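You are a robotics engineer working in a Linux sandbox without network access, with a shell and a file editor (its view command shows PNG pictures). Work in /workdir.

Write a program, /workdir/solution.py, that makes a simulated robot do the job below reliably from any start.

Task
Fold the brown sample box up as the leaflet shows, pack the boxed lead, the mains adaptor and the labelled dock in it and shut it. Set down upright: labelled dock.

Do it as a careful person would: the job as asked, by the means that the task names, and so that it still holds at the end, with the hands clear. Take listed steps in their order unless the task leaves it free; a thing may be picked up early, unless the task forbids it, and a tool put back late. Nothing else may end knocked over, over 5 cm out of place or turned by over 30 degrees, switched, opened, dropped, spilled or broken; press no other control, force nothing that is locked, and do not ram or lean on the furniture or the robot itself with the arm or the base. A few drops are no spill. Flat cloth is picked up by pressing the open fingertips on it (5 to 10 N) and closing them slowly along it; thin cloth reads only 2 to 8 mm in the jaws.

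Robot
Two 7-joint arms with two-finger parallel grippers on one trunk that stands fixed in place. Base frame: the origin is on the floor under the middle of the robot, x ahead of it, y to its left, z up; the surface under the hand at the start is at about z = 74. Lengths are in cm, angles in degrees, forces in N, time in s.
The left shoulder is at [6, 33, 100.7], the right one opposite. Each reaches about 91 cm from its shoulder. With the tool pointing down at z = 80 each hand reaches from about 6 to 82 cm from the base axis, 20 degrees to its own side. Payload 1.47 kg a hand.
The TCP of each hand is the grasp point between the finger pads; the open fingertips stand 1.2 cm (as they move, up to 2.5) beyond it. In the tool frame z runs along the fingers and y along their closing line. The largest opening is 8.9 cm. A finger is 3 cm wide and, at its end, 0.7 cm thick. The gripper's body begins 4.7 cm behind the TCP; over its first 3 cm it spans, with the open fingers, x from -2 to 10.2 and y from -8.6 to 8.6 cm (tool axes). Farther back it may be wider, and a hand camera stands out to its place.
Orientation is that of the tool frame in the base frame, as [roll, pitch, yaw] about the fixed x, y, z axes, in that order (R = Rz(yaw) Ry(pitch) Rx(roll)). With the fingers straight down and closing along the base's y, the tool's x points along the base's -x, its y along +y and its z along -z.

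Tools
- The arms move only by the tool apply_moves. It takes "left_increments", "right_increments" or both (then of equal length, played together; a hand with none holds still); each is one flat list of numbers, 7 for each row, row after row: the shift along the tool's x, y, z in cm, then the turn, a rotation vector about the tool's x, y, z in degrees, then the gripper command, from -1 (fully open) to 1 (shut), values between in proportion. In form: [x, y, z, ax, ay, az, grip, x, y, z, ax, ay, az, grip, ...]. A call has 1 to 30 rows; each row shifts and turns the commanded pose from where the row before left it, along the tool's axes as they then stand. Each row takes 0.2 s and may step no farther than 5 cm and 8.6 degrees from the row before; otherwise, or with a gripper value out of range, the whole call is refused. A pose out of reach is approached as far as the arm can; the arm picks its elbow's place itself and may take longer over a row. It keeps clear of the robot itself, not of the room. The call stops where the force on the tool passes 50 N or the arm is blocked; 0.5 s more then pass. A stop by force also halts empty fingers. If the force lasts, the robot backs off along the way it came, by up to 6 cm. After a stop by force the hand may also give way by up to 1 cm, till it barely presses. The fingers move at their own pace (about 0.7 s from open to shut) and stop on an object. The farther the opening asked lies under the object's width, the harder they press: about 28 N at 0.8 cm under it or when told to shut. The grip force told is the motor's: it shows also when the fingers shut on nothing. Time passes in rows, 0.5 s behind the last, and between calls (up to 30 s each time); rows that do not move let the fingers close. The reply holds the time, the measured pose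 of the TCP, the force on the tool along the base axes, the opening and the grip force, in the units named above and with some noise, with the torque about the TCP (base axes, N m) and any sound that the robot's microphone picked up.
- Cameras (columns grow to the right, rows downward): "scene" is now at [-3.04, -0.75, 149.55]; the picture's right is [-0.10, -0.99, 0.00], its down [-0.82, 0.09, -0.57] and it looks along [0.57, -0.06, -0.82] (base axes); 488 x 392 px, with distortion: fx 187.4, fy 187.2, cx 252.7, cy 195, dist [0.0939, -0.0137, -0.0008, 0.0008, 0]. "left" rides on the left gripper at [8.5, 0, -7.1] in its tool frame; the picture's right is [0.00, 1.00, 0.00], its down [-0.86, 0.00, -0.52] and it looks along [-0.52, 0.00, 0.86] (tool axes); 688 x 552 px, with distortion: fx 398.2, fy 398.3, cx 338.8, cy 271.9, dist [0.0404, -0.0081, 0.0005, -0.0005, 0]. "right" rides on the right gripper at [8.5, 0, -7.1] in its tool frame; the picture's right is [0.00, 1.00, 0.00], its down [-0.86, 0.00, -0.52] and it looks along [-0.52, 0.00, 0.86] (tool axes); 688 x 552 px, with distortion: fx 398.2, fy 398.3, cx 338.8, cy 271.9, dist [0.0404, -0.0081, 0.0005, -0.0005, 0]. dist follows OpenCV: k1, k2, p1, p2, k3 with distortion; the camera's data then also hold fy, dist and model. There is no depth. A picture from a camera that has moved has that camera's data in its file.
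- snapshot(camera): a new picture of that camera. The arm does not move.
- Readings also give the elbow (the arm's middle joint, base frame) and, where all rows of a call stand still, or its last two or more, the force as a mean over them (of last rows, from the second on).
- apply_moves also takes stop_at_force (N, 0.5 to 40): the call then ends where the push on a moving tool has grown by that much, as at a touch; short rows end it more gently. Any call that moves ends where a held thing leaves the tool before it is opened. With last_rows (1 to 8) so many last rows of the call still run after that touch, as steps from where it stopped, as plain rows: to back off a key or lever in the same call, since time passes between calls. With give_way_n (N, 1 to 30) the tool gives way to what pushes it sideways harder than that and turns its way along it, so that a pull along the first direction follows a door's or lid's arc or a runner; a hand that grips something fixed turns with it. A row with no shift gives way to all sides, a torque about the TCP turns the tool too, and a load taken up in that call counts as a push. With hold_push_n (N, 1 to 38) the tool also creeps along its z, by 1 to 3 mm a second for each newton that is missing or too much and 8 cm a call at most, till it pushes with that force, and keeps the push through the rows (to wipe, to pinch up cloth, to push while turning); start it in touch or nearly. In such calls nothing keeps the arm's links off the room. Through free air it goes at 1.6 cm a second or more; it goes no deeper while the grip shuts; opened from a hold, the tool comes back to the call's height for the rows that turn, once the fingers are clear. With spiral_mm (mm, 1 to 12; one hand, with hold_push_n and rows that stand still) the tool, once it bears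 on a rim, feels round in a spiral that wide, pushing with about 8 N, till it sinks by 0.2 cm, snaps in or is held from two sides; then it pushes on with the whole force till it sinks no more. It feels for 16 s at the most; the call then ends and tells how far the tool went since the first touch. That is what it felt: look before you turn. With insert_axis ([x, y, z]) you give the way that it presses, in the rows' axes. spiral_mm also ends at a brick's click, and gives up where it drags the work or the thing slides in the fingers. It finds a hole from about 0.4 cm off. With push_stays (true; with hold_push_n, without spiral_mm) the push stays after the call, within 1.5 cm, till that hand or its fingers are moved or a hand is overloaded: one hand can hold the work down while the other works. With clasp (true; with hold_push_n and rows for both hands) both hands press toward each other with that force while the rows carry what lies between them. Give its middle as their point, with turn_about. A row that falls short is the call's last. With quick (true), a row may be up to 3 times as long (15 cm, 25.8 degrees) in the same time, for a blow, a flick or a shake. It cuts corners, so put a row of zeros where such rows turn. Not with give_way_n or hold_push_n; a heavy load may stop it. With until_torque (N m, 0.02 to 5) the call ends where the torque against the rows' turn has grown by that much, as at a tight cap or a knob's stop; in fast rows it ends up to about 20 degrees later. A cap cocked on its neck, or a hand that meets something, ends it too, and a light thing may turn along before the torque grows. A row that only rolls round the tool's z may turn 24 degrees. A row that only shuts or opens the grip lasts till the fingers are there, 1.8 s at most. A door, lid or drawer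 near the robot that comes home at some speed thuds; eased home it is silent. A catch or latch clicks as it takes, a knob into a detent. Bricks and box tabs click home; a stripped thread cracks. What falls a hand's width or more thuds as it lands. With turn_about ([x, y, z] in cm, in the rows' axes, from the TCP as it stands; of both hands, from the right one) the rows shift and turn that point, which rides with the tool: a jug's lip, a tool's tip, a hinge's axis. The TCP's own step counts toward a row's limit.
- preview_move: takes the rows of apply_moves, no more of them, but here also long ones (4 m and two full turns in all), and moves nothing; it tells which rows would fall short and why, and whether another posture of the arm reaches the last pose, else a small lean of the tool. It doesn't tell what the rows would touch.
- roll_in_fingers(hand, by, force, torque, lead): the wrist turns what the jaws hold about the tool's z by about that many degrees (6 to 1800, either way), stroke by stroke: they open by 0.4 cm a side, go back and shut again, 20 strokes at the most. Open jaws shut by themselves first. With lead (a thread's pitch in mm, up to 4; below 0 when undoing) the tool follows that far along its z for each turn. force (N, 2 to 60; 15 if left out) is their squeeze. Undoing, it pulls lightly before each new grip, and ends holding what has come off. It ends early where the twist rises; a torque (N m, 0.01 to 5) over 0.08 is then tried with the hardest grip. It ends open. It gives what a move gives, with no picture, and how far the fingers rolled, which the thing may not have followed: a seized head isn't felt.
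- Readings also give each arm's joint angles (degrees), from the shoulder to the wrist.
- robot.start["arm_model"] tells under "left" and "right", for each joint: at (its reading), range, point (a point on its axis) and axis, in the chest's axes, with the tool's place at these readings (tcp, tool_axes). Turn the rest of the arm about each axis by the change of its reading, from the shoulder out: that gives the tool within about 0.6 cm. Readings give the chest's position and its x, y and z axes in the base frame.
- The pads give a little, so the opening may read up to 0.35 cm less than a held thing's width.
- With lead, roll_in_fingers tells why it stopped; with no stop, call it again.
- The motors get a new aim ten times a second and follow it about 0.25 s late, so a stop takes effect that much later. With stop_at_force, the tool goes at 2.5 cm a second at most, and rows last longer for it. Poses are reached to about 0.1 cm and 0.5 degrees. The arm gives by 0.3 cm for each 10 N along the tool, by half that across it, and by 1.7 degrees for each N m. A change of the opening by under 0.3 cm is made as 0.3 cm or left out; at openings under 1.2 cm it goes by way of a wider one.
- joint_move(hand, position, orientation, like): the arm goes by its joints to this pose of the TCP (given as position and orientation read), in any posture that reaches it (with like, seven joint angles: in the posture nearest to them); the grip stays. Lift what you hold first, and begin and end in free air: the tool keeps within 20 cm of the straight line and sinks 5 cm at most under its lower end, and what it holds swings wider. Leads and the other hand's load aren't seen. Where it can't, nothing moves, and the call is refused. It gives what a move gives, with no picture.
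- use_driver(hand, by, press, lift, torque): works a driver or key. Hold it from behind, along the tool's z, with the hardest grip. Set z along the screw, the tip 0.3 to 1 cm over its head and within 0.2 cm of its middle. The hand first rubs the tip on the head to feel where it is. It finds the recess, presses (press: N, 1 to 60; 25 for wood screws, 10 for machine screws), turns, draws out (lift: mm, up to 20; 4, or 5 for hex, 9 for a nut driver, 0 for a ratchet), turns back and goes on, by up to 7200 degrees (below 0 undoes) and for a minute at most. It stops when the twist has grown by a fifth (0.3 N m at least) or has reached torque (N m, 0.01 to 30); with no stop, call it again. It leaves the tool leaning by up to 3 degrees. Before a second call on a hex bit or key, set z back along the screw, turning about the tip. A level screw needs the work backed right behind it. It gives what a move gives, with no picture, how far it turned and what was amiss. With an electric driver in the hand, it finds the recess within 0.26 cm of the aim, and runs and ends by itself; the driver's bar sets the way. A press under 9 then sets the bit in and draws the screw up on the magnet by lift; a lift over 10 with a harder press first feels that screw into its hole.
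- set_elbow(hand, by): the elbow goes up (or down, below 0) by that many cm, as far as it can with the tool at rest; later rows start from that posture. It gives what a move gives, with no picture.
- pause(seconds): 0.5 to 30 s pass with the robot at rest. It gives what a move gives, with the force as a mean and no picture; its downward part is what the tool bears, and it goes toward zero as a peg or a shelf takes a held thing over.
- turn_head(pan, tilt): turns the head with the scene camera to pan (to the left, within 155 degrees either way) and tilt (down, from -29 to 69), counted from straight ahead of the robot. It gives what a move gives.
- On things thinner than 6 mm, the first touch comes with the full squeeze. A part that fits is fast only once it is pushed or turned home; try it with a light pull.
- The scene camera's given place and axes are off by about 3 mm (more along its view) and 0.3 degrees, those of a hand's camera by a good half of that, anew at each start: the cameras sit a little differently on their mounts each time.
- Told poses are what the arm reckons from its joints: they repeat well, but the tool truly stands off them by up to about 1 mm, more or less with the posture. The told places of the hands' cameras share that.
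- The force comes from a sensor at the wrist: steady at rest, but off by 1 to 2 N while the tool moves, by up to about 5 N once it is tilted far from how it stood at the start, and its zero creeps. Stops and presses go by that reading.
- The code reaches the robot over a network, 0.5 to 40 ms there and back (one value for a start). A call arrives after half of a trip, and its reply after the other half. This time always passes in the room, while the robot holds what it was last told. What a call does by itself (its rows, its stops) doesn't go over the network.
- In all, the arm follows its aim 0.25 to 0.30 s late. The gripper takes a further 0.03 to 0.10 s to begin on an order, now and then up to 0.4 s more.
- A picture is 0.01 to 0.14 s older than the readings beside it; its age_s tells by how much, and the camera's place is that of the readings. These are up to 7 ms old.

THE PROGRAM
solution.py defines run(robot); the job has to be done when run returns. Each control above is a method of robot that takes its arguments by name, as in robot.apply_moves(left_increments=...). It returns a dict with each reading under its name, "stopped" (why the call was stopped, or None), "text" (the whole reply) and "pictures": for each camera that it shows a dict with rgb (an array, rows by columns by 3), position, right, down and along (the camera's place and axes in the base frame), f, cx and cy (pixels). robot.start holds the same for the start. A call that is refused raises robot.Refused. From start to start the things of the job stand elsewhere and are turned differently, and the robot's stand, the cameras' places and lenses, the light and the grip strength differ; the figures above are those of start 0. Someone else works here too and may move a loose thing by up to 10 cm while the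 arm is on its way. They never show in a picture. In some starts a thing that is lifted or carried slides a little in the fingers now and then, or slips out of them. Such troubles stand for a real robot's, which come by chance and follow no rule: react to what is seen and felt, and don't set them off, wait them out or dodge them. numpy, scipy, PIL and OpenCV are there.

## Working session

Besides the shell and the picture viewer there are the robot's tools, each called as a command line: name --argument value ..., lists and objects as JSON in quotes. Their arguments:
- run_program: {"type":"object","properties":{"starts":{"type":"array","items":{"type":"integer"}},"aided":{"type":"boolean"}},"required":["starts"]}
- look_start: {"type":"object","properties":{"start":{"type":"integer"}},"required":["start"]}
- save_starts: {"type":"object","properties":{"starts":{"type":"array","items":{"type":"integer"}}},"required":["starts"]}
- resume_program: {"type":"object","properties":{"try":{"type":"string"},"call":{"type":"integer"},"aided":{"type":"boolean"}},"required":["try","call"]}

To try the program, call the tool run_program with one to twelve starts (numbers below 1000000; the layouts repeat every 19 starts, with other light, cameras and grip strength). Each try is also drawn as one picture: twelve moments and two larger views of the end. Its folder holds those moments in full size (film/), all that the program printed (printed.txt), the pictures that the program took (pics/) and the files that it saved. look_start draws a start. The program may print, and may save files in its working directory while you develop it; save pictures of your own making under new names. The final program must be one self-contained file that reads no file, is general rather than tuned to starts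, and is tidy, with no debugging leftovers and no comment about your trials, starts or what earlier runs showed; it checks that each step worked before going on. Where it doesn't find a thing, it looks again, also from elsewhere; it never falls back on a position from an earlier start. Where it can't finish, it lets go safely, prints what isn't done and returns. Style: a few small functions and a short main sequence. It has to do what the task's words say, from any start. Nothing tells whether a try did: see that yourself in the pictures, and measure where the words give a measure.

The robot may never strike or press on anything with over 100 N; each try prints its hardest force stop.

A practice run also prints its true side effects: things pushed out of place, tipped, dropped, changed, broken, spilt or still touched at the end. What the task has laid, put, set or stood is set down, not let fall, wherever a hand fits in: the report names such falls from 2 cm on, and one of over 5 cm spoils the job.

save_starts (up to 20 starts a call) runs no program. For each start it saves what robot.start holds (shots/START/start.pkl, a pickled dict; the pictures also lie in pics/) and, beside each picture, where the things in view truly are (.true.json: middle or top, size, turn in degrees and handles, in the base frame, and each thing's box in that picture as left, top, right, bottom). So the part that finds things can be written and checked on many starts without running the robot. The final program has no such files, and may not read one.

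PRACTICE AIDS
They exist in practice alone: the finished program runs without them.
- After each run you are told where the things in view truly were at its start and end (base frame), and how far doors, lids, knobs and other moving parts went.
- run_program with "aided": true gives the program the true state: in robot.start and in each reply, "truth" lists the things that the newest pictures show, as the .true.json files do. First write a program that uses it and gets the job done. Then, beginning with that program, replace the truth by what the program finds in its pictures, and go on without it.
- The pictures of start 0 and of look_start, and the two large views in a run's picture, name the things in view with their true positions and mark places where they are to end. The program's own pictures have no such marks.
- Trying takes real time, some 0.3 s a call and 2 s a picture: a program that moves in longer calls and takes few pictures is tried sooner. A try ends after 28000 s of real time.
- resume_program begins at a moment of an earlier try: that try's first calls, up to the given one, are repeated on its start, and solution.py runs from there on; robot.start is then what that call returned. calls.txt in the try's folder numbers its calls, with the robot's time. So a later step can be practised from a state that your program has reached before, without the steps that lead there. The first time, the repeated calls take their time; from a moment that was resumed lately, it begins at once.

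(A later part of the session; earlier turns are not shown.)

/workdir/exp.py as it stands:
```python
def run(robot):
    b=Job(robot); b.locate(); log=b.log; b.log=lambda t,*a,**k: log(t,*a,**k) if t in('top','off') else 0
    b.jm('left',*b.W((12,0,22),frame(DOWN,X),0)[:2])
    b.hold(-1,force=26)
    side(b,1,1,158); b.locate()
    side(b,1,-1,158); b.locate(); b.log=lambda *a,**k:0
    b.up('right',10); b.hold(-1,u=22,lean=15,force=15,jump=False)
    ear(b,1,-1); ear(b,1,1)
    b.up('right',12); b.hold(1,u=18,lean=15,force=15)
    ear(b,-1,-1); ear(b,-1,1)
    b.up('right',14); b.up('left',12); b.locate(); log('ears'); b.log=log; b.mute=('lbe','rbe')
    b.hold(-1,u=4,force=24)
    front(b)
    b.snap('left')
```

run_program --starts '[5,7]' --aided true

```text
start 5: the program ran to its end; ended at 258 s after 105 calls; force stops 1, the hardest at 51 N; side effects: sample box is still touched; picture: runs/031_start5/film.png
truly, at the start (base frame, cm): brown sample box middle [42.7, 27.3, 74.1], turned 170.0 degrees; boxed lead middle [48.0, -22.5, 75.4], turned -30.0 degrees; brown sample box inside top [42.7, 27.1, 74.3], turned 170.0 degrees; mains adaptor middle [43.7, -29.5, 75.7], turned -35.0 degrees; labelled dock middle [39.2, -36.8, 76.8], turned -28.0 degrees; brown sample box back wall middle [40.8, 15.6, 74.1], turned to -0.0 degrees (shut 90.0, open 0.0); brown sample box left back ear middle [55.0, 13.8, 74.1], turned to 0.0 degrees (shut 90.0, open 0.0); brown sample box left side middle [56.8, 24.9, 74.1], turned to 0.0 degrees (shut 90.0, open 0.0); yellow tray middle [43.7, -29.5, 74.6], turned -32.0 degrees; brown sample box lid middle [38.9, 4.5, 74.1], turned to 0.0 degrees (shut 90.0, open 0.0); brown sample box front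 wall middle [44.7, 38.9, 74.1], turned to -0.0 degrees (shut 90.0, open 0.0); brown sample box right back ear middle [26.8, 18.5, 74.1], turned to 0.0 degrees (shut 90.0, open 0.0); brown sample box left lid wing middle [51.8, 1.9, 74.1], turned to 0.0 degrees (shut 90.0, open 0.0); brown sample box left front ear middle [58.7, 36.0, 74.1], turned to -0.0 degrees (shut 90.0, open 0.0); brown sample box right side middle [28.6, 29.6, 74.1], turned to 0.0 degrees (shut 90.0, open 0.0); brown sample box wall top middle [45.3, 42.4, 74.1], turned to -0.0 degrees (shut 90.0, open 0.0)
truly, at the end (base frame, cm): brown sample box middle [43.6, 29.0, 74.1], turned 171.0 degrees; boxed lead middle [48.0, -22.5, 75.4], turned -30.0 degrees; brown sample box inside top [43.6, 28.9, 74.3], turned 171.0 degrees; brown sample box back wall middle [41.7, 17.4, 74.2], turned to 0.0 degrees (shut 90.0, open 0.0); brown sample box inner wall middle [45.2, 38.9, 81.4], turned to 64.6 degrees (shut 90.0, open 0.0); brown sample box left back ear middle [50.6, 19.1, 77.5], turned to 81.9 degrees (shut 90.0, open 0.0); brown sample box right back ear middle [34.0, 21.7, 77.4], turned to 82.0 degrees (shut 90.0, open 0.0); brown sample box wall top middle [45.6, 41.5, 79.5], turned to 31.8 degrees (shut 90.0, open 0.0); brown sample box left side middle [54.8, 27.3, 77.3], turned to 86.3 degrees (shut 90.0, open 0.0); brown sample box right side middle [32.5, 30.8, 77.3], turned to 87.8 degrees (shut 90.0, open 0.0); brown sample box front wall middle [45.3, 39.5, 76.6], turned to 51.8 degrees (shut 90.0, open 0.0); brown sample box right front ear middle [36.7, 38.8, 77.4], turned to 85.6 degrees (shut 90.0, open 0.0); brown sample box left front ear middle [53.3, 36.2, 77.5], turned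 to 84.4 degrees (shut 90.0, open 0.0); brown sample box lid middle [40.0, 6.2, 74.2], turned to -0.0 degrees (shut 90.0, open 0.0); brown sample box right lid wing middle [26.9, 7.9, 74.2], turned to 0.1 degrees (shut 90.0, open 0.0); brown sample box lid flap middle [38.3, -4.5, 74.2], turned to 0.0 degrees (shut 90.0, open 0.0)
truly, parts that move: brown sample box back wall turns from 90 (shut) to 0 (open) degrees: -0 at the start, -0.1 to 0.3 on the way, 0 at the end; brown sample box left back ear turns from 90 (shut) to 0 (open) degrees: 0 at the start, -27.9 to 140 on the way, 81.9 at the end; brown sample box left side turns from 90 (shut) to 0 (open) degrees: 0 at the start, 0 to 147.2 on the way, 86.3 at the end; brown sample box lid turns from 90 (shut) to 0 (open) degrees: 0 at the start, 0 to 0.1 on the way, -0 at the end; brown sample box front wall turns from 90 (shut) to 0 (open) degrees: -0 at the start, -1.1 to 91.3 on the way, 51.8 at the end; brown sample box right back ear turns from 90 (shut) to 0 (open) degrees: 0 at the start, -54.9 to 140.7 on the way, 82 at the end; brown sample box left lid wing turns from 90 (shut) to 0 (open) degrees: 0 at the start, 0 to 0.1 on the way, 0.1 at the end; brown sample box left front ear turns from 90 (shut) to 0 (open) degrees: -0 at the start, -27.9 to 142.6 on the way, 84.4 at the end
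t hand): the force on the tool passed its limit at 51 N (the readings are from after the stop); the commanded pose is now the measured one
   ik error right [28.76 17.18 87.57] 0.6203484269157535
ears  lbe=82 lfe=83 rbe=82 rfe=85 rs=85 [0.  0.  0.2] 171.0 
  in [21.9  0.   0.1] F[11.  1.  4.] lfe=83 ls=84 rfe=85 rs=85 [ 0.1 -0.1  0.1] 171.0 
rolled [21.9  0.1  0.3] F[12. -0.  0.] iw=1 lfe=83 ls=84 rfe=85 rs=85 wt=2 [ 0.1 -0.1  0.1] 171.0 
yawed [22.   0.1  0.3] F[13. -0.  1.] iw=2 lfe=83 ls=84 rfe=85 rs=85 wt=2 [ 0.1 -0.1  0.1] 171.0 
lifted [21.   0.   4.3] F[8. 1. 2.] fw=9 iw=11 lfe=83 ls=84 rfe=85 rs=85 wt=12 [ 0.1 -0.1  0.1] 171.0 
lifted [19.2  0.1  7.2] F[5. 0. 2.] fw=20 iw=14 lfe=83 ls=84 rfe=85 rs=85 wt=18 [ 0.1 -0.1  0.1] 171.0 
lifted [16.8  0.   9.8] F[4. 1. 2.] fw=36 iw=13 lfe=83 ls=84 rfe=85 rs=85 wt=18 [ 0.1 -0.1  0.1] 171.0 
rest [20.6 -0.   9.6] F[-0. -0.  0.] fw=10 lfe=83 ls=84 rfe=85 rs=85 wt=5 [ 0.1 -0.1  0.1] 171.0 
80 [11.3  0.  11.2] F[ 1. -0.  1.] fw=73 iw=7 lfe=87 ls=83 rfe=87 rs=85 wt=13 [0.  0.  0.1] 171.0 
105 [ 7.3  0.  11.6] F[ 1. -0.  0.] fw=90 iw=8 lfe=91 ls=83 rfe=91 rs=85 wt=14 [0.  0.  0.1] 171.0 
120 [ 6.1 -0.  11.2] F[3. 0. 1.] fw=91 iw=12 lfe=96 ls=83 rfe=98 rs=84 wt=20 [0.  0.  0.1] 171.0 
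135 [ 4.9  0.  10.3] F[ 3. -1.  2.] fw=91 iw=13 lfe=99 ls=83 rfe=102 rs=84 wt=32 [0.  0.  0.1] 171.0 
150 [ 4.1 -0.   9.3] F[3. 0. 3.] fw=91 iw=13 lfe=99 ls=83 rfe=102 rs=84 wt=46 [0.1 0.  0.1] 171.0 
165 [ 3.5 -0.   8. ] F[ 2. -0.  5.] fw=91 iw=15 lfe=100 ls=83 rfe=102 rs=84 wt=60 [0.1 0.  0.1] 171.0 
180 [ 3.4 -0.   6.8] F[1. 1. 7.] fw=91 iw=36 lfe=98 ls=84 rfe=100 rs=84 wt=57 [ 0.1 -0.1  0.1] 171.0 
195 [ 3.4 -0.2  5.6] F[1. 0. 7.] fw=91 iw=63 lfe=96 ls=84 rfe=97 rs=84 wt=47 [ 0.1 -0.1  0.1] 171.0 
210 [ 3.8 -0.2  4.5] F[-1. -1.  6.] fw=91 iw=78 lfe=94 ls=85 rfe=94 rs=85 wt=49 [ 0.1 -0.1  0.1] 171.0 
225 [ 4.3 -0.3  3.7] F[-4.  1. 11.] fw=88 iw=93 lfe=89 ls=85 rfe=89 rs=85 wt=49 [ 0.1 -0.1  0.1] 171.0 
240 [ 4.9 -0.3  3.1] F[-11.   2.  16.] fw=89 iw=105 lfe=89 ls=86 rfe=89 rs=86 wt=50 [ 0.1 -0.1  0.1] 171.0 
255 [ 6.1 -0.3  2.4] F[-11.  -2.  10.] fw=90 iw=112 lfe=90 ls=87 rfe=90 rs=87 wt=57 [ 0.6 -0.1  0.1] 171.0 
270 [ 6.9 -0.2  2.2] F[-18.   1.  13.] fw=90 iw=114 lfe=90 ls=88 rfe=90 rs=88 wt=59 [ 1.2 -0.1  0.1] 171.0 
home [ 7.  -0.2  2.2] F[-19.   0.  11.] fw=90 iw=114 lfe=90 ls=88 rfe=90 rs=88 wt=59 [ 1.3 -0.1  0.1] 171.0 
free [ 5.6  0.  11.9] F[-0. -0.  0.] fw=52 iw=65 lfe=84 ls=86 rfe=86 rs=88 wt=32 [ 1.3 -0.1  0.1] 171.0

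start 7: the program crashed; ended at 153 s after 62 calls; force stops 1, the hardest at 50 N; side effects: sample box inner is still touched; picture: runs/031_start7/film.png
truly, at the start (base frame, cm): brown sample box middle [53.5, 25.0, 74.1], turned 178.0 degrees; boxed lead middle [59.9, -33.2, 75.4], turned -141.0 degrees; brown sample box inside top [53.4, 24.8, 74.3], turned 178.0 degrees; mains adaptor middle [55.0, -26.6, 75.7], turned -146.0 degrees; labelled dock middle [49.9, -19.8, 76.8], turned -139.0 degrees; brown sample box right back ear middle [38.8, 14.1, 74.1], turned to 0.0 degrees (shut 90.0, open 0.0); brown sample box right side middle [39.1, 25.4, 74.1], turned to 0.0 degrees (shut 90.0, open 0.0); brown sample box back wall middle [53.1, 13.2, 74.1], turned to -0.0 degrees (shut 90.0, open 0.0); yellow tray middle [55.0, -26.6, 74.6], turned -143.0 degrees; brown sample box right front ear middle [39.5, 36.6, 74.1], turned to -0.0 degrees (shut 90.0, open 0.0); brown sample box right lid wing middle [39.7, 1.8, 74.1], turned to 0.0 degrees (shut 90.0, open 0.0); brown sample box lid flap middle [52.5, -9.0, 74.1], turned to -0.0 degrees (shut 90.0, open 0.0); brown sample box lid middle [52.8, 1.9, 74.1], turned to 0.0 degrees (shut 90.0, open 0.0); brown sample box front wall middle [53.8, 36.8, 74.1], turned to -0.0 degrees (shut 90.0, open 0.0); brown sample box wall top middle [53.9, 40.3, 74.1], turned to -0.0 degrees (shut 90.0, open 0.0); brown sample box left back ear middle [67.4, 13.3, 74.1], turned to 0.0 degrees (shut 90.0, open 0.0)
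truly, at the end (base frame, cm): brown sample box middle [54.0, 25.5, 74.2], turned 179.0 degrees; boxed lead middle [59.9, -33.2, 75.4], turned -141.0 degrees; brown sample box inside top [54.0, 25.3, 74.3], turned 179.0 degrees; mains adaptor middle [55.0, -26.6, 75.7], turned -146.0 degrees; labelled dock middle [49.9, -19.8, 76.8], turned -139.0 degrees; brown sample box wall top middle [54.4, 40.8, 74.1], turned to -0.0 degrees (shut 90.0, open 0.0); brown sample box inner wall middle [54.4, 44.2, 74.1], turned to 0.0 degrees (shut 90.0, open 0.0); brown sample box front wall middle [54.3, 37.3, 74.1], turned to -0.0 degrees (shut 90.0, open 0.0); brown sample box lid middle [53.5, 2.3, 74.1], turned to 0.0 degrees (shut 90.0, open 0.0); brown sample box right front ear middle [45.5, 34.3, 77.7], turned to 84.2 degrees (shut 90.0, open 0.0); brown sample box left front ear middle [63.0, 33.9, 77.7], turned to 83.7 degrees (shut 90.0, open 0.0); brown sample box back wall middle [53.7, 13.6, 74.2], turned to -0.0 degrees (shut 90.0, open 0.0); brown sample box lid flap middle [53.2, -8.5, 74.2], turned to 0.0 degrees (shut 90.0, open 0.0); brown sample box right lid wing middle [40.3, 2.2, 74.2], turned to 0.1 degrees (shut 90.0, open 0.0); brown sample box left lid wing middle [66.6, 1.6, 74.2], turned to 0.1 degrees (shut 90.0, open 0.0); brown sample box left back ear middle [65.9, 13.9, 77.2], turned to -9.4 degrees (shut 90.0, open 0.0)
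truly, parts that move: brown sample box right back ear turns from 90 (shut) to 0 (open) degrees: 0 at the start, -54.6 to 0 on the way, -27.5 at the end; brown sample box right side turns from 90 (shut) to 0 (open) degrees: 0 at the start, 0 to 153.9 on the way, 81.6 at the end; brown sample box back wall turns from 90 (shut) to 0 (open) degrees: -0 at the start, -0 to -0 on the way, -0 at the end; brown sample box right front ear turns from 90 (shut) to 0 (open) degrees: -0 at the start, -54.6 to 143.7 on the way, 84.2 at the end; brown sample box right lid wing turns from 90 (shut) to 0 (open) degrees: 0 at the start, 0 to 0.1 on the way, 0.1 at the end; brown sample box lid flap turns from 90 (shut) to 0 (open) degrees: -0 at the start, -0 to -0 on the way, 0 at the end; brown sample box lid turns from 90 (shut) to 0 (open) degrees: 0 at the start, 0 to 0 on the way, 0 at the end; brown sample box front wall turns from 90 (shut) to 0 (open) degrees: -0 at the start, -0 to -0 on the way, -0 at the end
top [2.9 6.8 2.6] F[-1. 14. 17.] rbe=-34 rfe=-34 rs=149 [0.  0.  0.1] 178.0 
off [ 2.9 13.1 11. ] F[-0. -0.  0.] rbe=-28 rfe=-28 rs=89 [0.  0.  0.1] 178.0 
top [ 3.  -7.1  3.1] F[ 1. -3. 12.] lbe=-17 lfe=-17 ls=143 rbe=-28 rfe=-28 rs=89 [0.  0.  0.1] 179.0 
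off [  3.  -13.1  11.1] F[-0.  0. -0.] lbe=-9 lfe=-9 ls=84 rbe=-28 rfe=-28 rs=89 [0.  0.  0.1] 179.0 
   stopped: stopped in row 10 (right hand): the force on the tool passed its limit at 50 N (the readings are from after the stop); the commanded pose is now the measured one
   ik error right [66.33 12.84 87.57] 5.3291677116300304
Traceback (most recent call last):
  File "solution.py", line 250, in run
    ear(b,-1,-1); ear(b,-1,1)
    ~~~^^^^^^^^^
  File "solution.py", line 194, in ear
    b.jm(h,*W(-10,11,3)[:2])
    ~~~~^^^^^^^^^^^^^^^^^^^^
  File "solution.py", line 26, in jm
    s.note(s.robot.joint_move(hand=h,position=list(map(float,p)),orientation=rpy(R),**kw)); s.p[h]=np.array(p,float); s.R[h]=R
           ~~~~~~~~~~~~~~~~~~^^^^^^^^^^^^^^^^^^^^^^^^^^^^^^^^^^^^^^^^^^^^^^^^^^^^^^^^^^^^
Refused: it found no way there; nothing moved
```

```bash
cd /workdir && wc -l *.py && cat mk.sh
```

```text
   68 devlib.py
   14 exp.py
   29 kin.py
   16 lib.py
  143 ops.py
  254 solution.py
    9 summ.py
  533 total
cd /workdir; cat devlib.py kin.py ops.py exp.py > solution.py; python3 -c "import solution"
```

```bash
cd /workdir && cut -c1-220 devlib.py && cat kin.py && cat ops.py && cat exp.py
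```

```text
import numpy as np, pickle
from scipy.spatial.transform import Rotation as Rot
np.set_printoptions(precision=2,suppress=True,linewidth=200)
def unit(v): v=np.array(v,float); return v/np.linalg.norm(v)
def frame(z,x):
    z=unit(z);x=np.array(x,float);x=unit(x-z*(x@z)); return np.c_[x,np.cross(z,x),z]
def rot(axis,deg): return Rot.from_rotvec(unit(axis)*np.radians(deg)).as_matrix()
def rpy(R): return list(Rot.from_matrix(R).as_euler('xyz',degrees=True))
def reach(w): return np.sqrt(5.5**2-(3.5465-(8.89-w)/2)**2)-2.99
class Bot:
    def __init__(s,robot):
        s.robot=robot; s.r=robot.start; s.p={}; s.R={}; s.w={}
        for h in('left','right'): s.sync(h); s.w[h]=s.r[h+'_opening'] if s.r[h+'_opening']>0.5 else 0
        s.T={}; s.note(s.r); s.K={h:Kin(MODEL,h) for h in('left','right')}
    def note(s,r):
        s.r={**s.r,**r}
        for h in('left','right'):
            if h+'_force' in r and h+'_mean force' not in r: s.r.pop(h+'_mean force',None)
        for t in r.get('truth',[]) if isinstance(r.get('truth',[]),list) else r['truth']['things']: s.T[t['name'].replace('brown sample box ','')]=t
    def sync(s,h):
        s.p[h]=np.array(s.r[h+'_position']); s.R[h]=Rot.from_euler('xyz',s.r[h+'_orientation'],degrees=True).as_matrix()
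    def jm(s,h,p,R,like=None):
        q,e=s.K[h].ik(np.array(p,float),R)
        if e>0.1: print('   ik error',h,p,e)
        kw={'like':[float(x) for x in np.degrees(q)]}
        s.note(s.robot.joint_move(hand=h,position=list(map(float,p)),orientation=rpy(R),**kw)); s.p[h]=np.array(p,float); s.R[h]=R
    def rows(s,h,way,step,turn):
        p,R,w=s.p[h],s.R[h],s.w[h]; out=[]
        for q,Q,ww in way:
            q=np.array(q,float); rv=Rot.from_matrix(R.T@Q).as_rotvec()
            n=max(1,int(np.ceil(max(np.linalg.norm(q-p)/step,np.degrees(np.linalg.norm(rv))/turn)-1e-6)))
            for i in range(1,n+1): out.append((p+(q-p)*i/n,R@Rot.from_rotvec(rv*i/n).as_matrix(),w+(ww-w)*i/n))
            p,R,w=q,Q,ww
        return out
    def go(s,step=3,turn=8,settle=0,opts={},**ways):
        P={h:s.rows(h,w,step,turn) for h,w in ways.items()}
        n=max(map(len,P.values()))+settle
        for h in P: P[h]+= [P[h][-1]]*(n-len(P[h]))
        for i in range(0,n,30):
            kw={}
            for h in P:
                inc=[]
                for q,Q,w in P[h][i:i+30]:
                    inc+=[*(s.R[h].T@(q-s.p[h])),*Rot.from_matrix(s.R[h].T@Q).as_rotvec(degrees=True),float(np.clip(1-2*w/8.89,-1,1))]
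                    s.p[h],s.R[h],s.w[h]=q,Q,w
                kw[h+'_increments']=[float(x) for x in inc]
            s.note(s.robot.apply_moves(**kw,**opts))
            odd=[l for l in s.r['text'].split('\n') if not l.startswith(('t:','left_','right_','chest','head','stopped','STOPPED','stops so far')) and 'joints allow' not in l and 'as much as was asked' not in l]
            if odd: print('   !!',odd)
            if any('out of reach' in l for l in odd): raise RuntimeError('short')
            if s.r['stopped'] or 'hold_push_n' in opts:
                if s.r['stopped'] and 'as much as was asked' not in s.r['stopped']: print('   stopped:',s.r['stopped'])
                for h in P: s.sync(h)
                if s.r['stopped']: break
        return s.r
    def snap(s,c):
        s.note(s.robot.snapshot(camera=c)); return s.r['pictures'][c]
    def show(s,tag,h=None):
        t=s.r.get('truth',[]); t=t if isinstance(t,list) else t['things']
        a=' '.join(f"{''.join(w[0] for w in x['name'].split()[3:])}={x['now']:.0f}" for x in t if 'now' in x)
        b=[(x['centre'],x['yaw'],x['tilt']) for x in t if x['name']=='brown sample box']
        m='' if h is None else f"{h[0]} p={np.array(s.r[h+'_position'])} err={np.array(s.r[h+'_position'])-s.p[h]} F={np.array(s.r.get(h+'_mean force',s.r[h+'_force']))} w={s.r[h+'_opening']}"
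        print(tag,m,a,b)
    def boxframe(s):
        b=s.T['brown sample box']; a=np.radians(b['yaw']-90)
        return np.array([*b['centre'][:2],74.0]),np.array([[np.cos(a),-np.sin(a),0],[np.sin(a),np.cos(a),0],[0,0,1]])
MODEL={'arm_model': {'left': {'at': [26.5, 4.8, 10.92, 92.95, -0.91, 82.24, -142.4], 'range': [[-175.0, 175.0], [-116.0, 118.0], [-175.0, 175.0], [-3.0, 181.0], [-175.0, 175.0], [-95.0, 178.0], [-175.0, 175.0]], 'point':

class Kin:
    def __init__(s,start,h):
        m=start['arm_model'][h]; C=np.array(start['chest position']); s.h=h
        s.q0=np.radians(m['at']); s.pt=np.array(m['point'])+C; s.ax=np.array([unit(a) for a in m['axis']])
        s.tcp=np.array(m['tcp'])+C; s.R0=Rot.from_matrix(np.array(m['tool_axes']).T).as_matrix(); s.lim=np.radians(m['range'])
    def fk(s,q):
        Rs=Rot.from_rotvec(s.ax*(q-s.q0)[:,None]).as_matrix()
        R=np.eye(3); t=np.zeros(3); pts=[]; axs=[]
        for i in range(7):
            pts.append(R@s.pt[i]+t); axs.append(R@s.ax[i])
            t=t+R@(s.pt[i]-Rs[i]@s.pt[i]); R=R@Rs[i]
        return R@s.tcp+t,R@s.R0,np.array(pts),np.array(axs)
    def ik(s,p,R,q=None,pull=0.3):
        """posture with the elbow up (joint 3 near 0)"""
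        if q is None:
            d=p-25*R[:,2]-s.pt[0]; az=np.arctan2(d[1],d[0])*s.ax[0,2]
            q=np.array([az,0,0,1.5,0,1.4,0.])
            _,Q,_,axs=s.fk(q); x=R[:,0]
            q[6]=np.arctan2(np.cross(Q[:,0],x)@axs[6],Q[:,0]@x)
        q=q.copy()
        for it in range(60):
            pp,Q,pts,axs=s.fk(q)
            e=np.r_[(p-pp)/30,Rot.from_matrix(R@Q.T).as_rotvec()]
            J=np.r_[np.cross(axs,pp-pts).T/30,axs.T]
            Ji=J.T@np.linalg.inv(J@J.T+1e-3*np.eye(6))
            g=np.zeros(7); g[2]=-q[2]*pull*(it<45)
            d=Ji@e+g-Ji@(J@g); d*=min(1,0.4/max(1e-9,np.abs(d).max()))
            q=np.clip(q+d,s.lim[:,0],s.lim[:,1])
        return q,np.linalg.norm(e)*30
X,Y,Z=np.eye(3)
DOWN=-Z
class Job(Bot):
    def locate(s):
        s.o,s.B=s.boxframe()
    def hand(s,e): return 'left' if e*s.B[1,0]>0 else 'right'
    def W(s,p,R,w,loc=(0,0,0)):
        """waypoint: the point loc (from the middle of the fingertips, tool axes) at p, in box axes"""
        Q=s.B@R
        return s.o+s.B@np.array(p,float)-Q@(np.array(loc,float)+[0,0,reach(w)]),Q,w
    def tip(s,h,loc=(0,0,0)):
        Q=Rot.from_euler('xyz',s.r[h+'_orientation'],degrees=True).as_matrix()
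        return s.B.T@(s.r[h+'_position']+Q@(np.array(loc,float)+[0,0,reach(max(0,s.r[h+'_opening']))])-s.o)
    def F(s,h): return s.B.T@np.array(s.r.get(h+'_mean force',s.r[h+'_force']))
    def mv(s,h,*way,**k): return s.go(**{h:list(way)},**k)
    def log(s,tag,h=None,loc=(0,0,0)):
        t=s.r.get('truth',[])
        a=' '.join(sorted(f"{''.join(w[0] for w in x['name'].split()[3:])}={x['now']:.0f}" for x in t if 'now' in x and abs(x['now'])>0.7))
        b=s.T['brown sample box']; d=s.B.T@(b['centre']-s.o)
        a=' '.join(x for x in a.split() if x[:3] not in getattr(s,'mute',()))
        print(tag,'' if h is None else f"{s.tip(h,loc).round(1)} F{s.F(h).round(0)}",a,d.round(1),b['yaw'],b['tilt'] or '')
    def hold(s,e,u=5,v=0,lean=30,force=28,jump=True):
        h=s.hand(e); R=rot(Y,e*lean)@frame(DOWN,e*X); loc=(1.6,0,0)
        if jump: s.jm(h,*s.W((e*(u+3),v,14),R,0,loc)[:2])
        s.mv(h,s.W((e*u,v,8),R,0,loc),s.W((e*u,v,1),R,0,loc),settle=2)
        s.mv(h,s.W((e*u,v,-1),R,0,loc),step=0.2,opts={'stop_at_force':3})
        s.mv(h,(s.p[h],s.R[h],0),settle=5,opts={'hold_push_n':force,'push_stays':True,'insert_axis':[float(x) for x in s.R[h].T@DOWN]}); s.locate()
    def up(s,h,z=14):
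        p=s.p[h].copy(); p[2]=74+z
        s.mv(h,(p,s.R[h],s.w[h]))
def cs(a): return np.array([np.cos(np.radians(a)),np.sin(np.radians(a))])
def slide(b,e,o,yaw):
    """press on the base with open fingers and move it to o, front direction yaw"""
    b.locate(); h=b.hand(e); R=frame(DOWN,e*X); w=8.0
    b.jm(h,*b.W((0,0,14),R,w)[:2])
    b.mv(h,b.W((0,0,1),R,w),settle=2)
    b.mv(h,b.W((0,0,-1),R,w),step=0.2,opts={'stop_at_force':3})
    z=b.tip(h)[2]
    b.mv(h,b.W((0,0,z-0.5),R,w),step=0.2,settle=2); b.log('pressed',h)
    b.o=np.array([*o,74.]); b.B=rot(Z,yaw)
    b.mv(h,b.W((0,0,z-0.5),R,w),step=0.8,turn=3,settle=2); b.log('slid',h)
    b.up(h); b.locate()
class Fold:
    """a crease on the table: hinge point H, outward direction n, panel length L, worked by the back of the shut fingers"""
    def __init__(f,b,h,H,n,L,x):
        f.b,f.h,f.H,f.n,f.L=b,h,np.array(H,float),np.array(n,float),L
        f.R=frame(DOWN,x); f.loc=(0,-np.sign(f.R[:,1]@f.n)*0.6,0)
    def W(f,r,z): return f.b.W(f.H+r*f.n+z*Z,f.R,0,f.loc)
    def log(f,t): f.b.log(t,f.h,f.loc)
    def lift(f,P=10,top=55,v=True,stages=(20,40)):
        b,h,L=f.b,f.h,f.L; t=f.R[:,0]; yaw=np.cross(t,f.n)
        A=np.add(f.loc,(-1.6,0,0)); B=np.add(f.loc,(1.6,0,0))
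        W=lambda r,z:b.W(f.H-1.6*t+r*f.n+z*Z,rot(yaw,5)@f.R,0,A)
        b.mv(h,W(L+0.9,10),W(L+0.9,0.5),step=4,settle=1)
        b.mv(h,W(L+0.9,0.1),step=0.2)
        push={'hold_push_n':4}
        def shift(ds,**k):
            p=b.p[h].copy(); b.mv(h,*[(p+b.B@(r*f.n+z*Z),b.R[h],0) for r,z in ds],**k)
        def turn(loc,axis,deg,dz=0,dr=0):
            c=np.add(loc,(0,0,reach(0))); Q=rot(b.B@axis,deg)@b.R[h]
            b.mv(h,(b.p[h]+b.R[h]@c-Q@c+dz*Z+dr*b.B@f.n,Q,0),turn=2.5)
        shift([(0,0)],settle=2,opts=push)
        for i in range(8):
            F=b.F(h); need=P-(F@f.n-0.4*F[2])
            if need<1.5: break
            shift([(-(0.9 if i==0 else min(0.6,need*0.06)),0)],step=0.1,settle=1,opts=push)
        f.log('  in')
        turn(B,np.cross(Z,t),10,0.1); f.log('rolled')
        turn(A,yaw,-10,0.1,0.25); f.log('yawed')
        a0=np.degrees(0.6/L)
        for a1 in (*stages,top):
            shift([tuple(L*(cs(a)-cs(a0))) for a in np.linspace(a0,a1,6)[1:]],step=0.6); a0=a1
            f.log('lifted')
        shift([(2.5,0),(4,0)],step=1,settle=1); b.sync(h); f.log('rest')
    def arc(f,a,r=5):
        c,sn=cs(a)
        if a<90: return f.W(f.L*c+0.15*sn+0.3,max(0.5,f.L*sn-1.5))
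        return f.W(r*c+0.15*sn,0.15+r*sn-0.15*c)
    def crease(f,top):
        b,h=f.b,f.h
        b.mv(h,f.W(f.L+1,5),f.W(f.L+1,1),step=2.5)
        b.mv(h,*[f.arc(a) for a in range(25,61,5)],step=0.6); f.log('60')
        b.mv(h,*[f.arc(a) for a in (70,80,*np.linspace(90,top,8))],step=1,settle=2); f.log('top')
        b.note(b.robot.pause(seconds=5))
        b.mv(h,*[f.arc(a) for a in np.linspace(top,90,4)],f.W(2,6),f.W(2,11),step=2); f.log('off')
def side(b,e,s,top=147):
    f=Fold(b,b.hand(e),(e*3,s*11.15,0),s*Y,6.35,e*X)
    f.lift()
    if b.T['right side' if s>0 else 'left side']['now']<10: raise RuntimeError('slipped')
    b.locate(); f.crease(top)
def ear(b,e,s,tilt=87,top=145):
    h=b.hand(e); d=np.array([0,s*cs(tilt)[0],cs(tilt)[1]]); H=np.array([8.15 if e>0 else -8.5,s*11.15,0.15])
    near=s*b.B[0,1]<0
    def W(a,t,w,r=4.0):
        rad=rot(d,-e*s*a)@(e*X)
        return b.W(H+r*rad+t*d,frame(-d,rad if near else -rad),w)
    b.jm(h,*W(-10,11,3)[:2])
    b.mv(h,W(-10,9,4.5),W(-10,3.5,4.5),W(-5,3.5,2.5),W(0,3.5,0.6),step=2,turn=2,settle=3); b.log('fork',h)
    b.mv(h,*[W(a,3.5,0.6) for a in np.linspace(0,top,20)[1:]],settle=2); b.log('top',h)
    b.note(b.robot.pause(seconds=6))
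    b.mv(h,*[W(a,3.5,0.6) for a in np.linspace(top,83,9)[1:]],W(83,3.5,2),W(83,12,2),step=2); b.log('off',h)
def front_crease(b):
    far=np.sign(b.B[0,1]); h=b.hand(1)
    f=Fold(b,h,(15.2,0,0),X,6.4,far*Y)
    b.jm(h,*f.W(7,12)[:2])
    f.lift(P=9,top=55); b.locate(); assert b.T['wall top']['now']>8
    f=Fold(b,h,(14.85,0,0),X,6.75,far*Y); f.crease(152); b.locate()
    f=Fold(b,h,(8.65,0,0),X,6.35,far*Y)
    b.mv(h,f.W(8,11)); f.lift(P=10,top=50); b.locate(); assert b.T['front wall']['now']>8
def front_roll(b):
    far=np.sign(b.B[0,1]); h=b.hand(1)
    def W(Po,lean,w):
        R=rot(Y,lean)@frame(DOWN,far*Y)
        return b.W((Po[0],0,Po[1]),R,w,(0,np.sign(R[0,1])*w/2,0))
    def wall(a,lean=30):
        n=np.array([cs(a)[1],-cs(a)[0]])
        if a<90-lean: return W((8.65,0.15)+6.35*cs(a)+0.15*n-1.2*cs(90-lean),lean,8.8)
        return W((8.65,0.15)+5.1*cs(a)+0.15*n,lean,8.8)
    b.up(h,14)
    b.mv(h,W((17,11),30,8.8),W((16.5,2),30,8.8),W((15.3,1),30,8.8),step=2); b.log('seat',h)
    for A in (45,60,75,88):
        b.mv(h,*[wall(a) for a in np.linspace(A-15,A,4)],step=0.5,settle=1); b.log(A,h)
    b.mv(h,W((8.95,5.1),30,5.8),*[W((8.95,5.1),30,5.8)]*3); b.log('over',h)
    for a in range(180,271,10):
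        Pi=(7.9,6.35)+4.3*cs(a)+0.15*np.array([cs(a)[1],-cs(a)[0]]); lean=20*(270-a)/90
        w=(8.9-Pi[0])/cs(lean)[0]
        b.mv(h,W((8.9,Pi[1]-w*cs(lean)[1]),lean,w),step=0.25,turn=2,settle=1); b.log(f"{a} w={b.r[h+'_opening']} g={b.r[h+'_finger_force']}",h)
    b.mv(h,(b.p[h],b.R[h],0.6),settle=4); b.log(f"w={b.r[h+'_opening']} g={b.r[h+'_finger_force']}",h)
    b.mv(h,(b.p[h],b.R[h],3),settle=4); b.up(h,14); b.log('free',h)
def front(b):
    far=np.sign(b.B[0,1]); h=b.hand(1)
    f=Fold(b,h,(8.65,0,0),X,12.95,far*Y)
    b.jm(h,*f.W(13.5,12)[:2])
    f.lift(P=10,top=50,stages=(20,35)); b.locate(); assert b.T['front wall']['now']>8
    b.mv(h,f.W(f.L+1,9),f.W(f.L+1,1.5),step=2.5)
    b.mv(h,*[f.arc(a) for a in range(20,81,5)],step=1); f.log('80')
    def top(a):
        k=np.clip((a-150)/40,0,1); c=np.array([-0.75*k,6.35]); r=5.5-0.9*k
        return f.W(*(c+r*cs(a)+0.15*np.array([cs(a)[1],-cs(a)[0]])))
    for a in range(105,271,15):
        b.mv(h,top(a-7),top(a),step=0.4,settle=1); f.log(a)
    b.mv(h,f.W(-0.7,1.8),step=0.2,settle=2); f.log('home')
    b.mv(h,f.W(-3,2),f.W(-3,12),step=1); f.log('free')
def run(robot):
    b=Job(robot); b.locate(); log=b.log; b.log=lambda t,*a,**k: log(t,*a,**k) if t in('top','off') else 0
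    b.jm('left',*b.W((12,0,22),frame(DOWN,X),0)[:2])
    b.hold(-1,force=26)
    side(b,1,1,158); b.locate()
    side(b,1,-1,158); b.locate(); b.log=lambda *a,**k:0
    b.up('right',10); b.hold(-1,u=22,lean=15,force=15,jump=False)
    ear(b,1,-1); ear(b,1,1)
    b.up('right',12); b.hold(1,u=18,lean=15,force=15)
    ear(b,-1,-1); ear(b,-1,1)
    b.up('right',14); b.up('left',12); b.locate(); log('ears'); b.log=log; b.mute=('lbe','rbe')
    b.hold(-1,u=4,force=24)
    front(b)
    b.snap('left')
```

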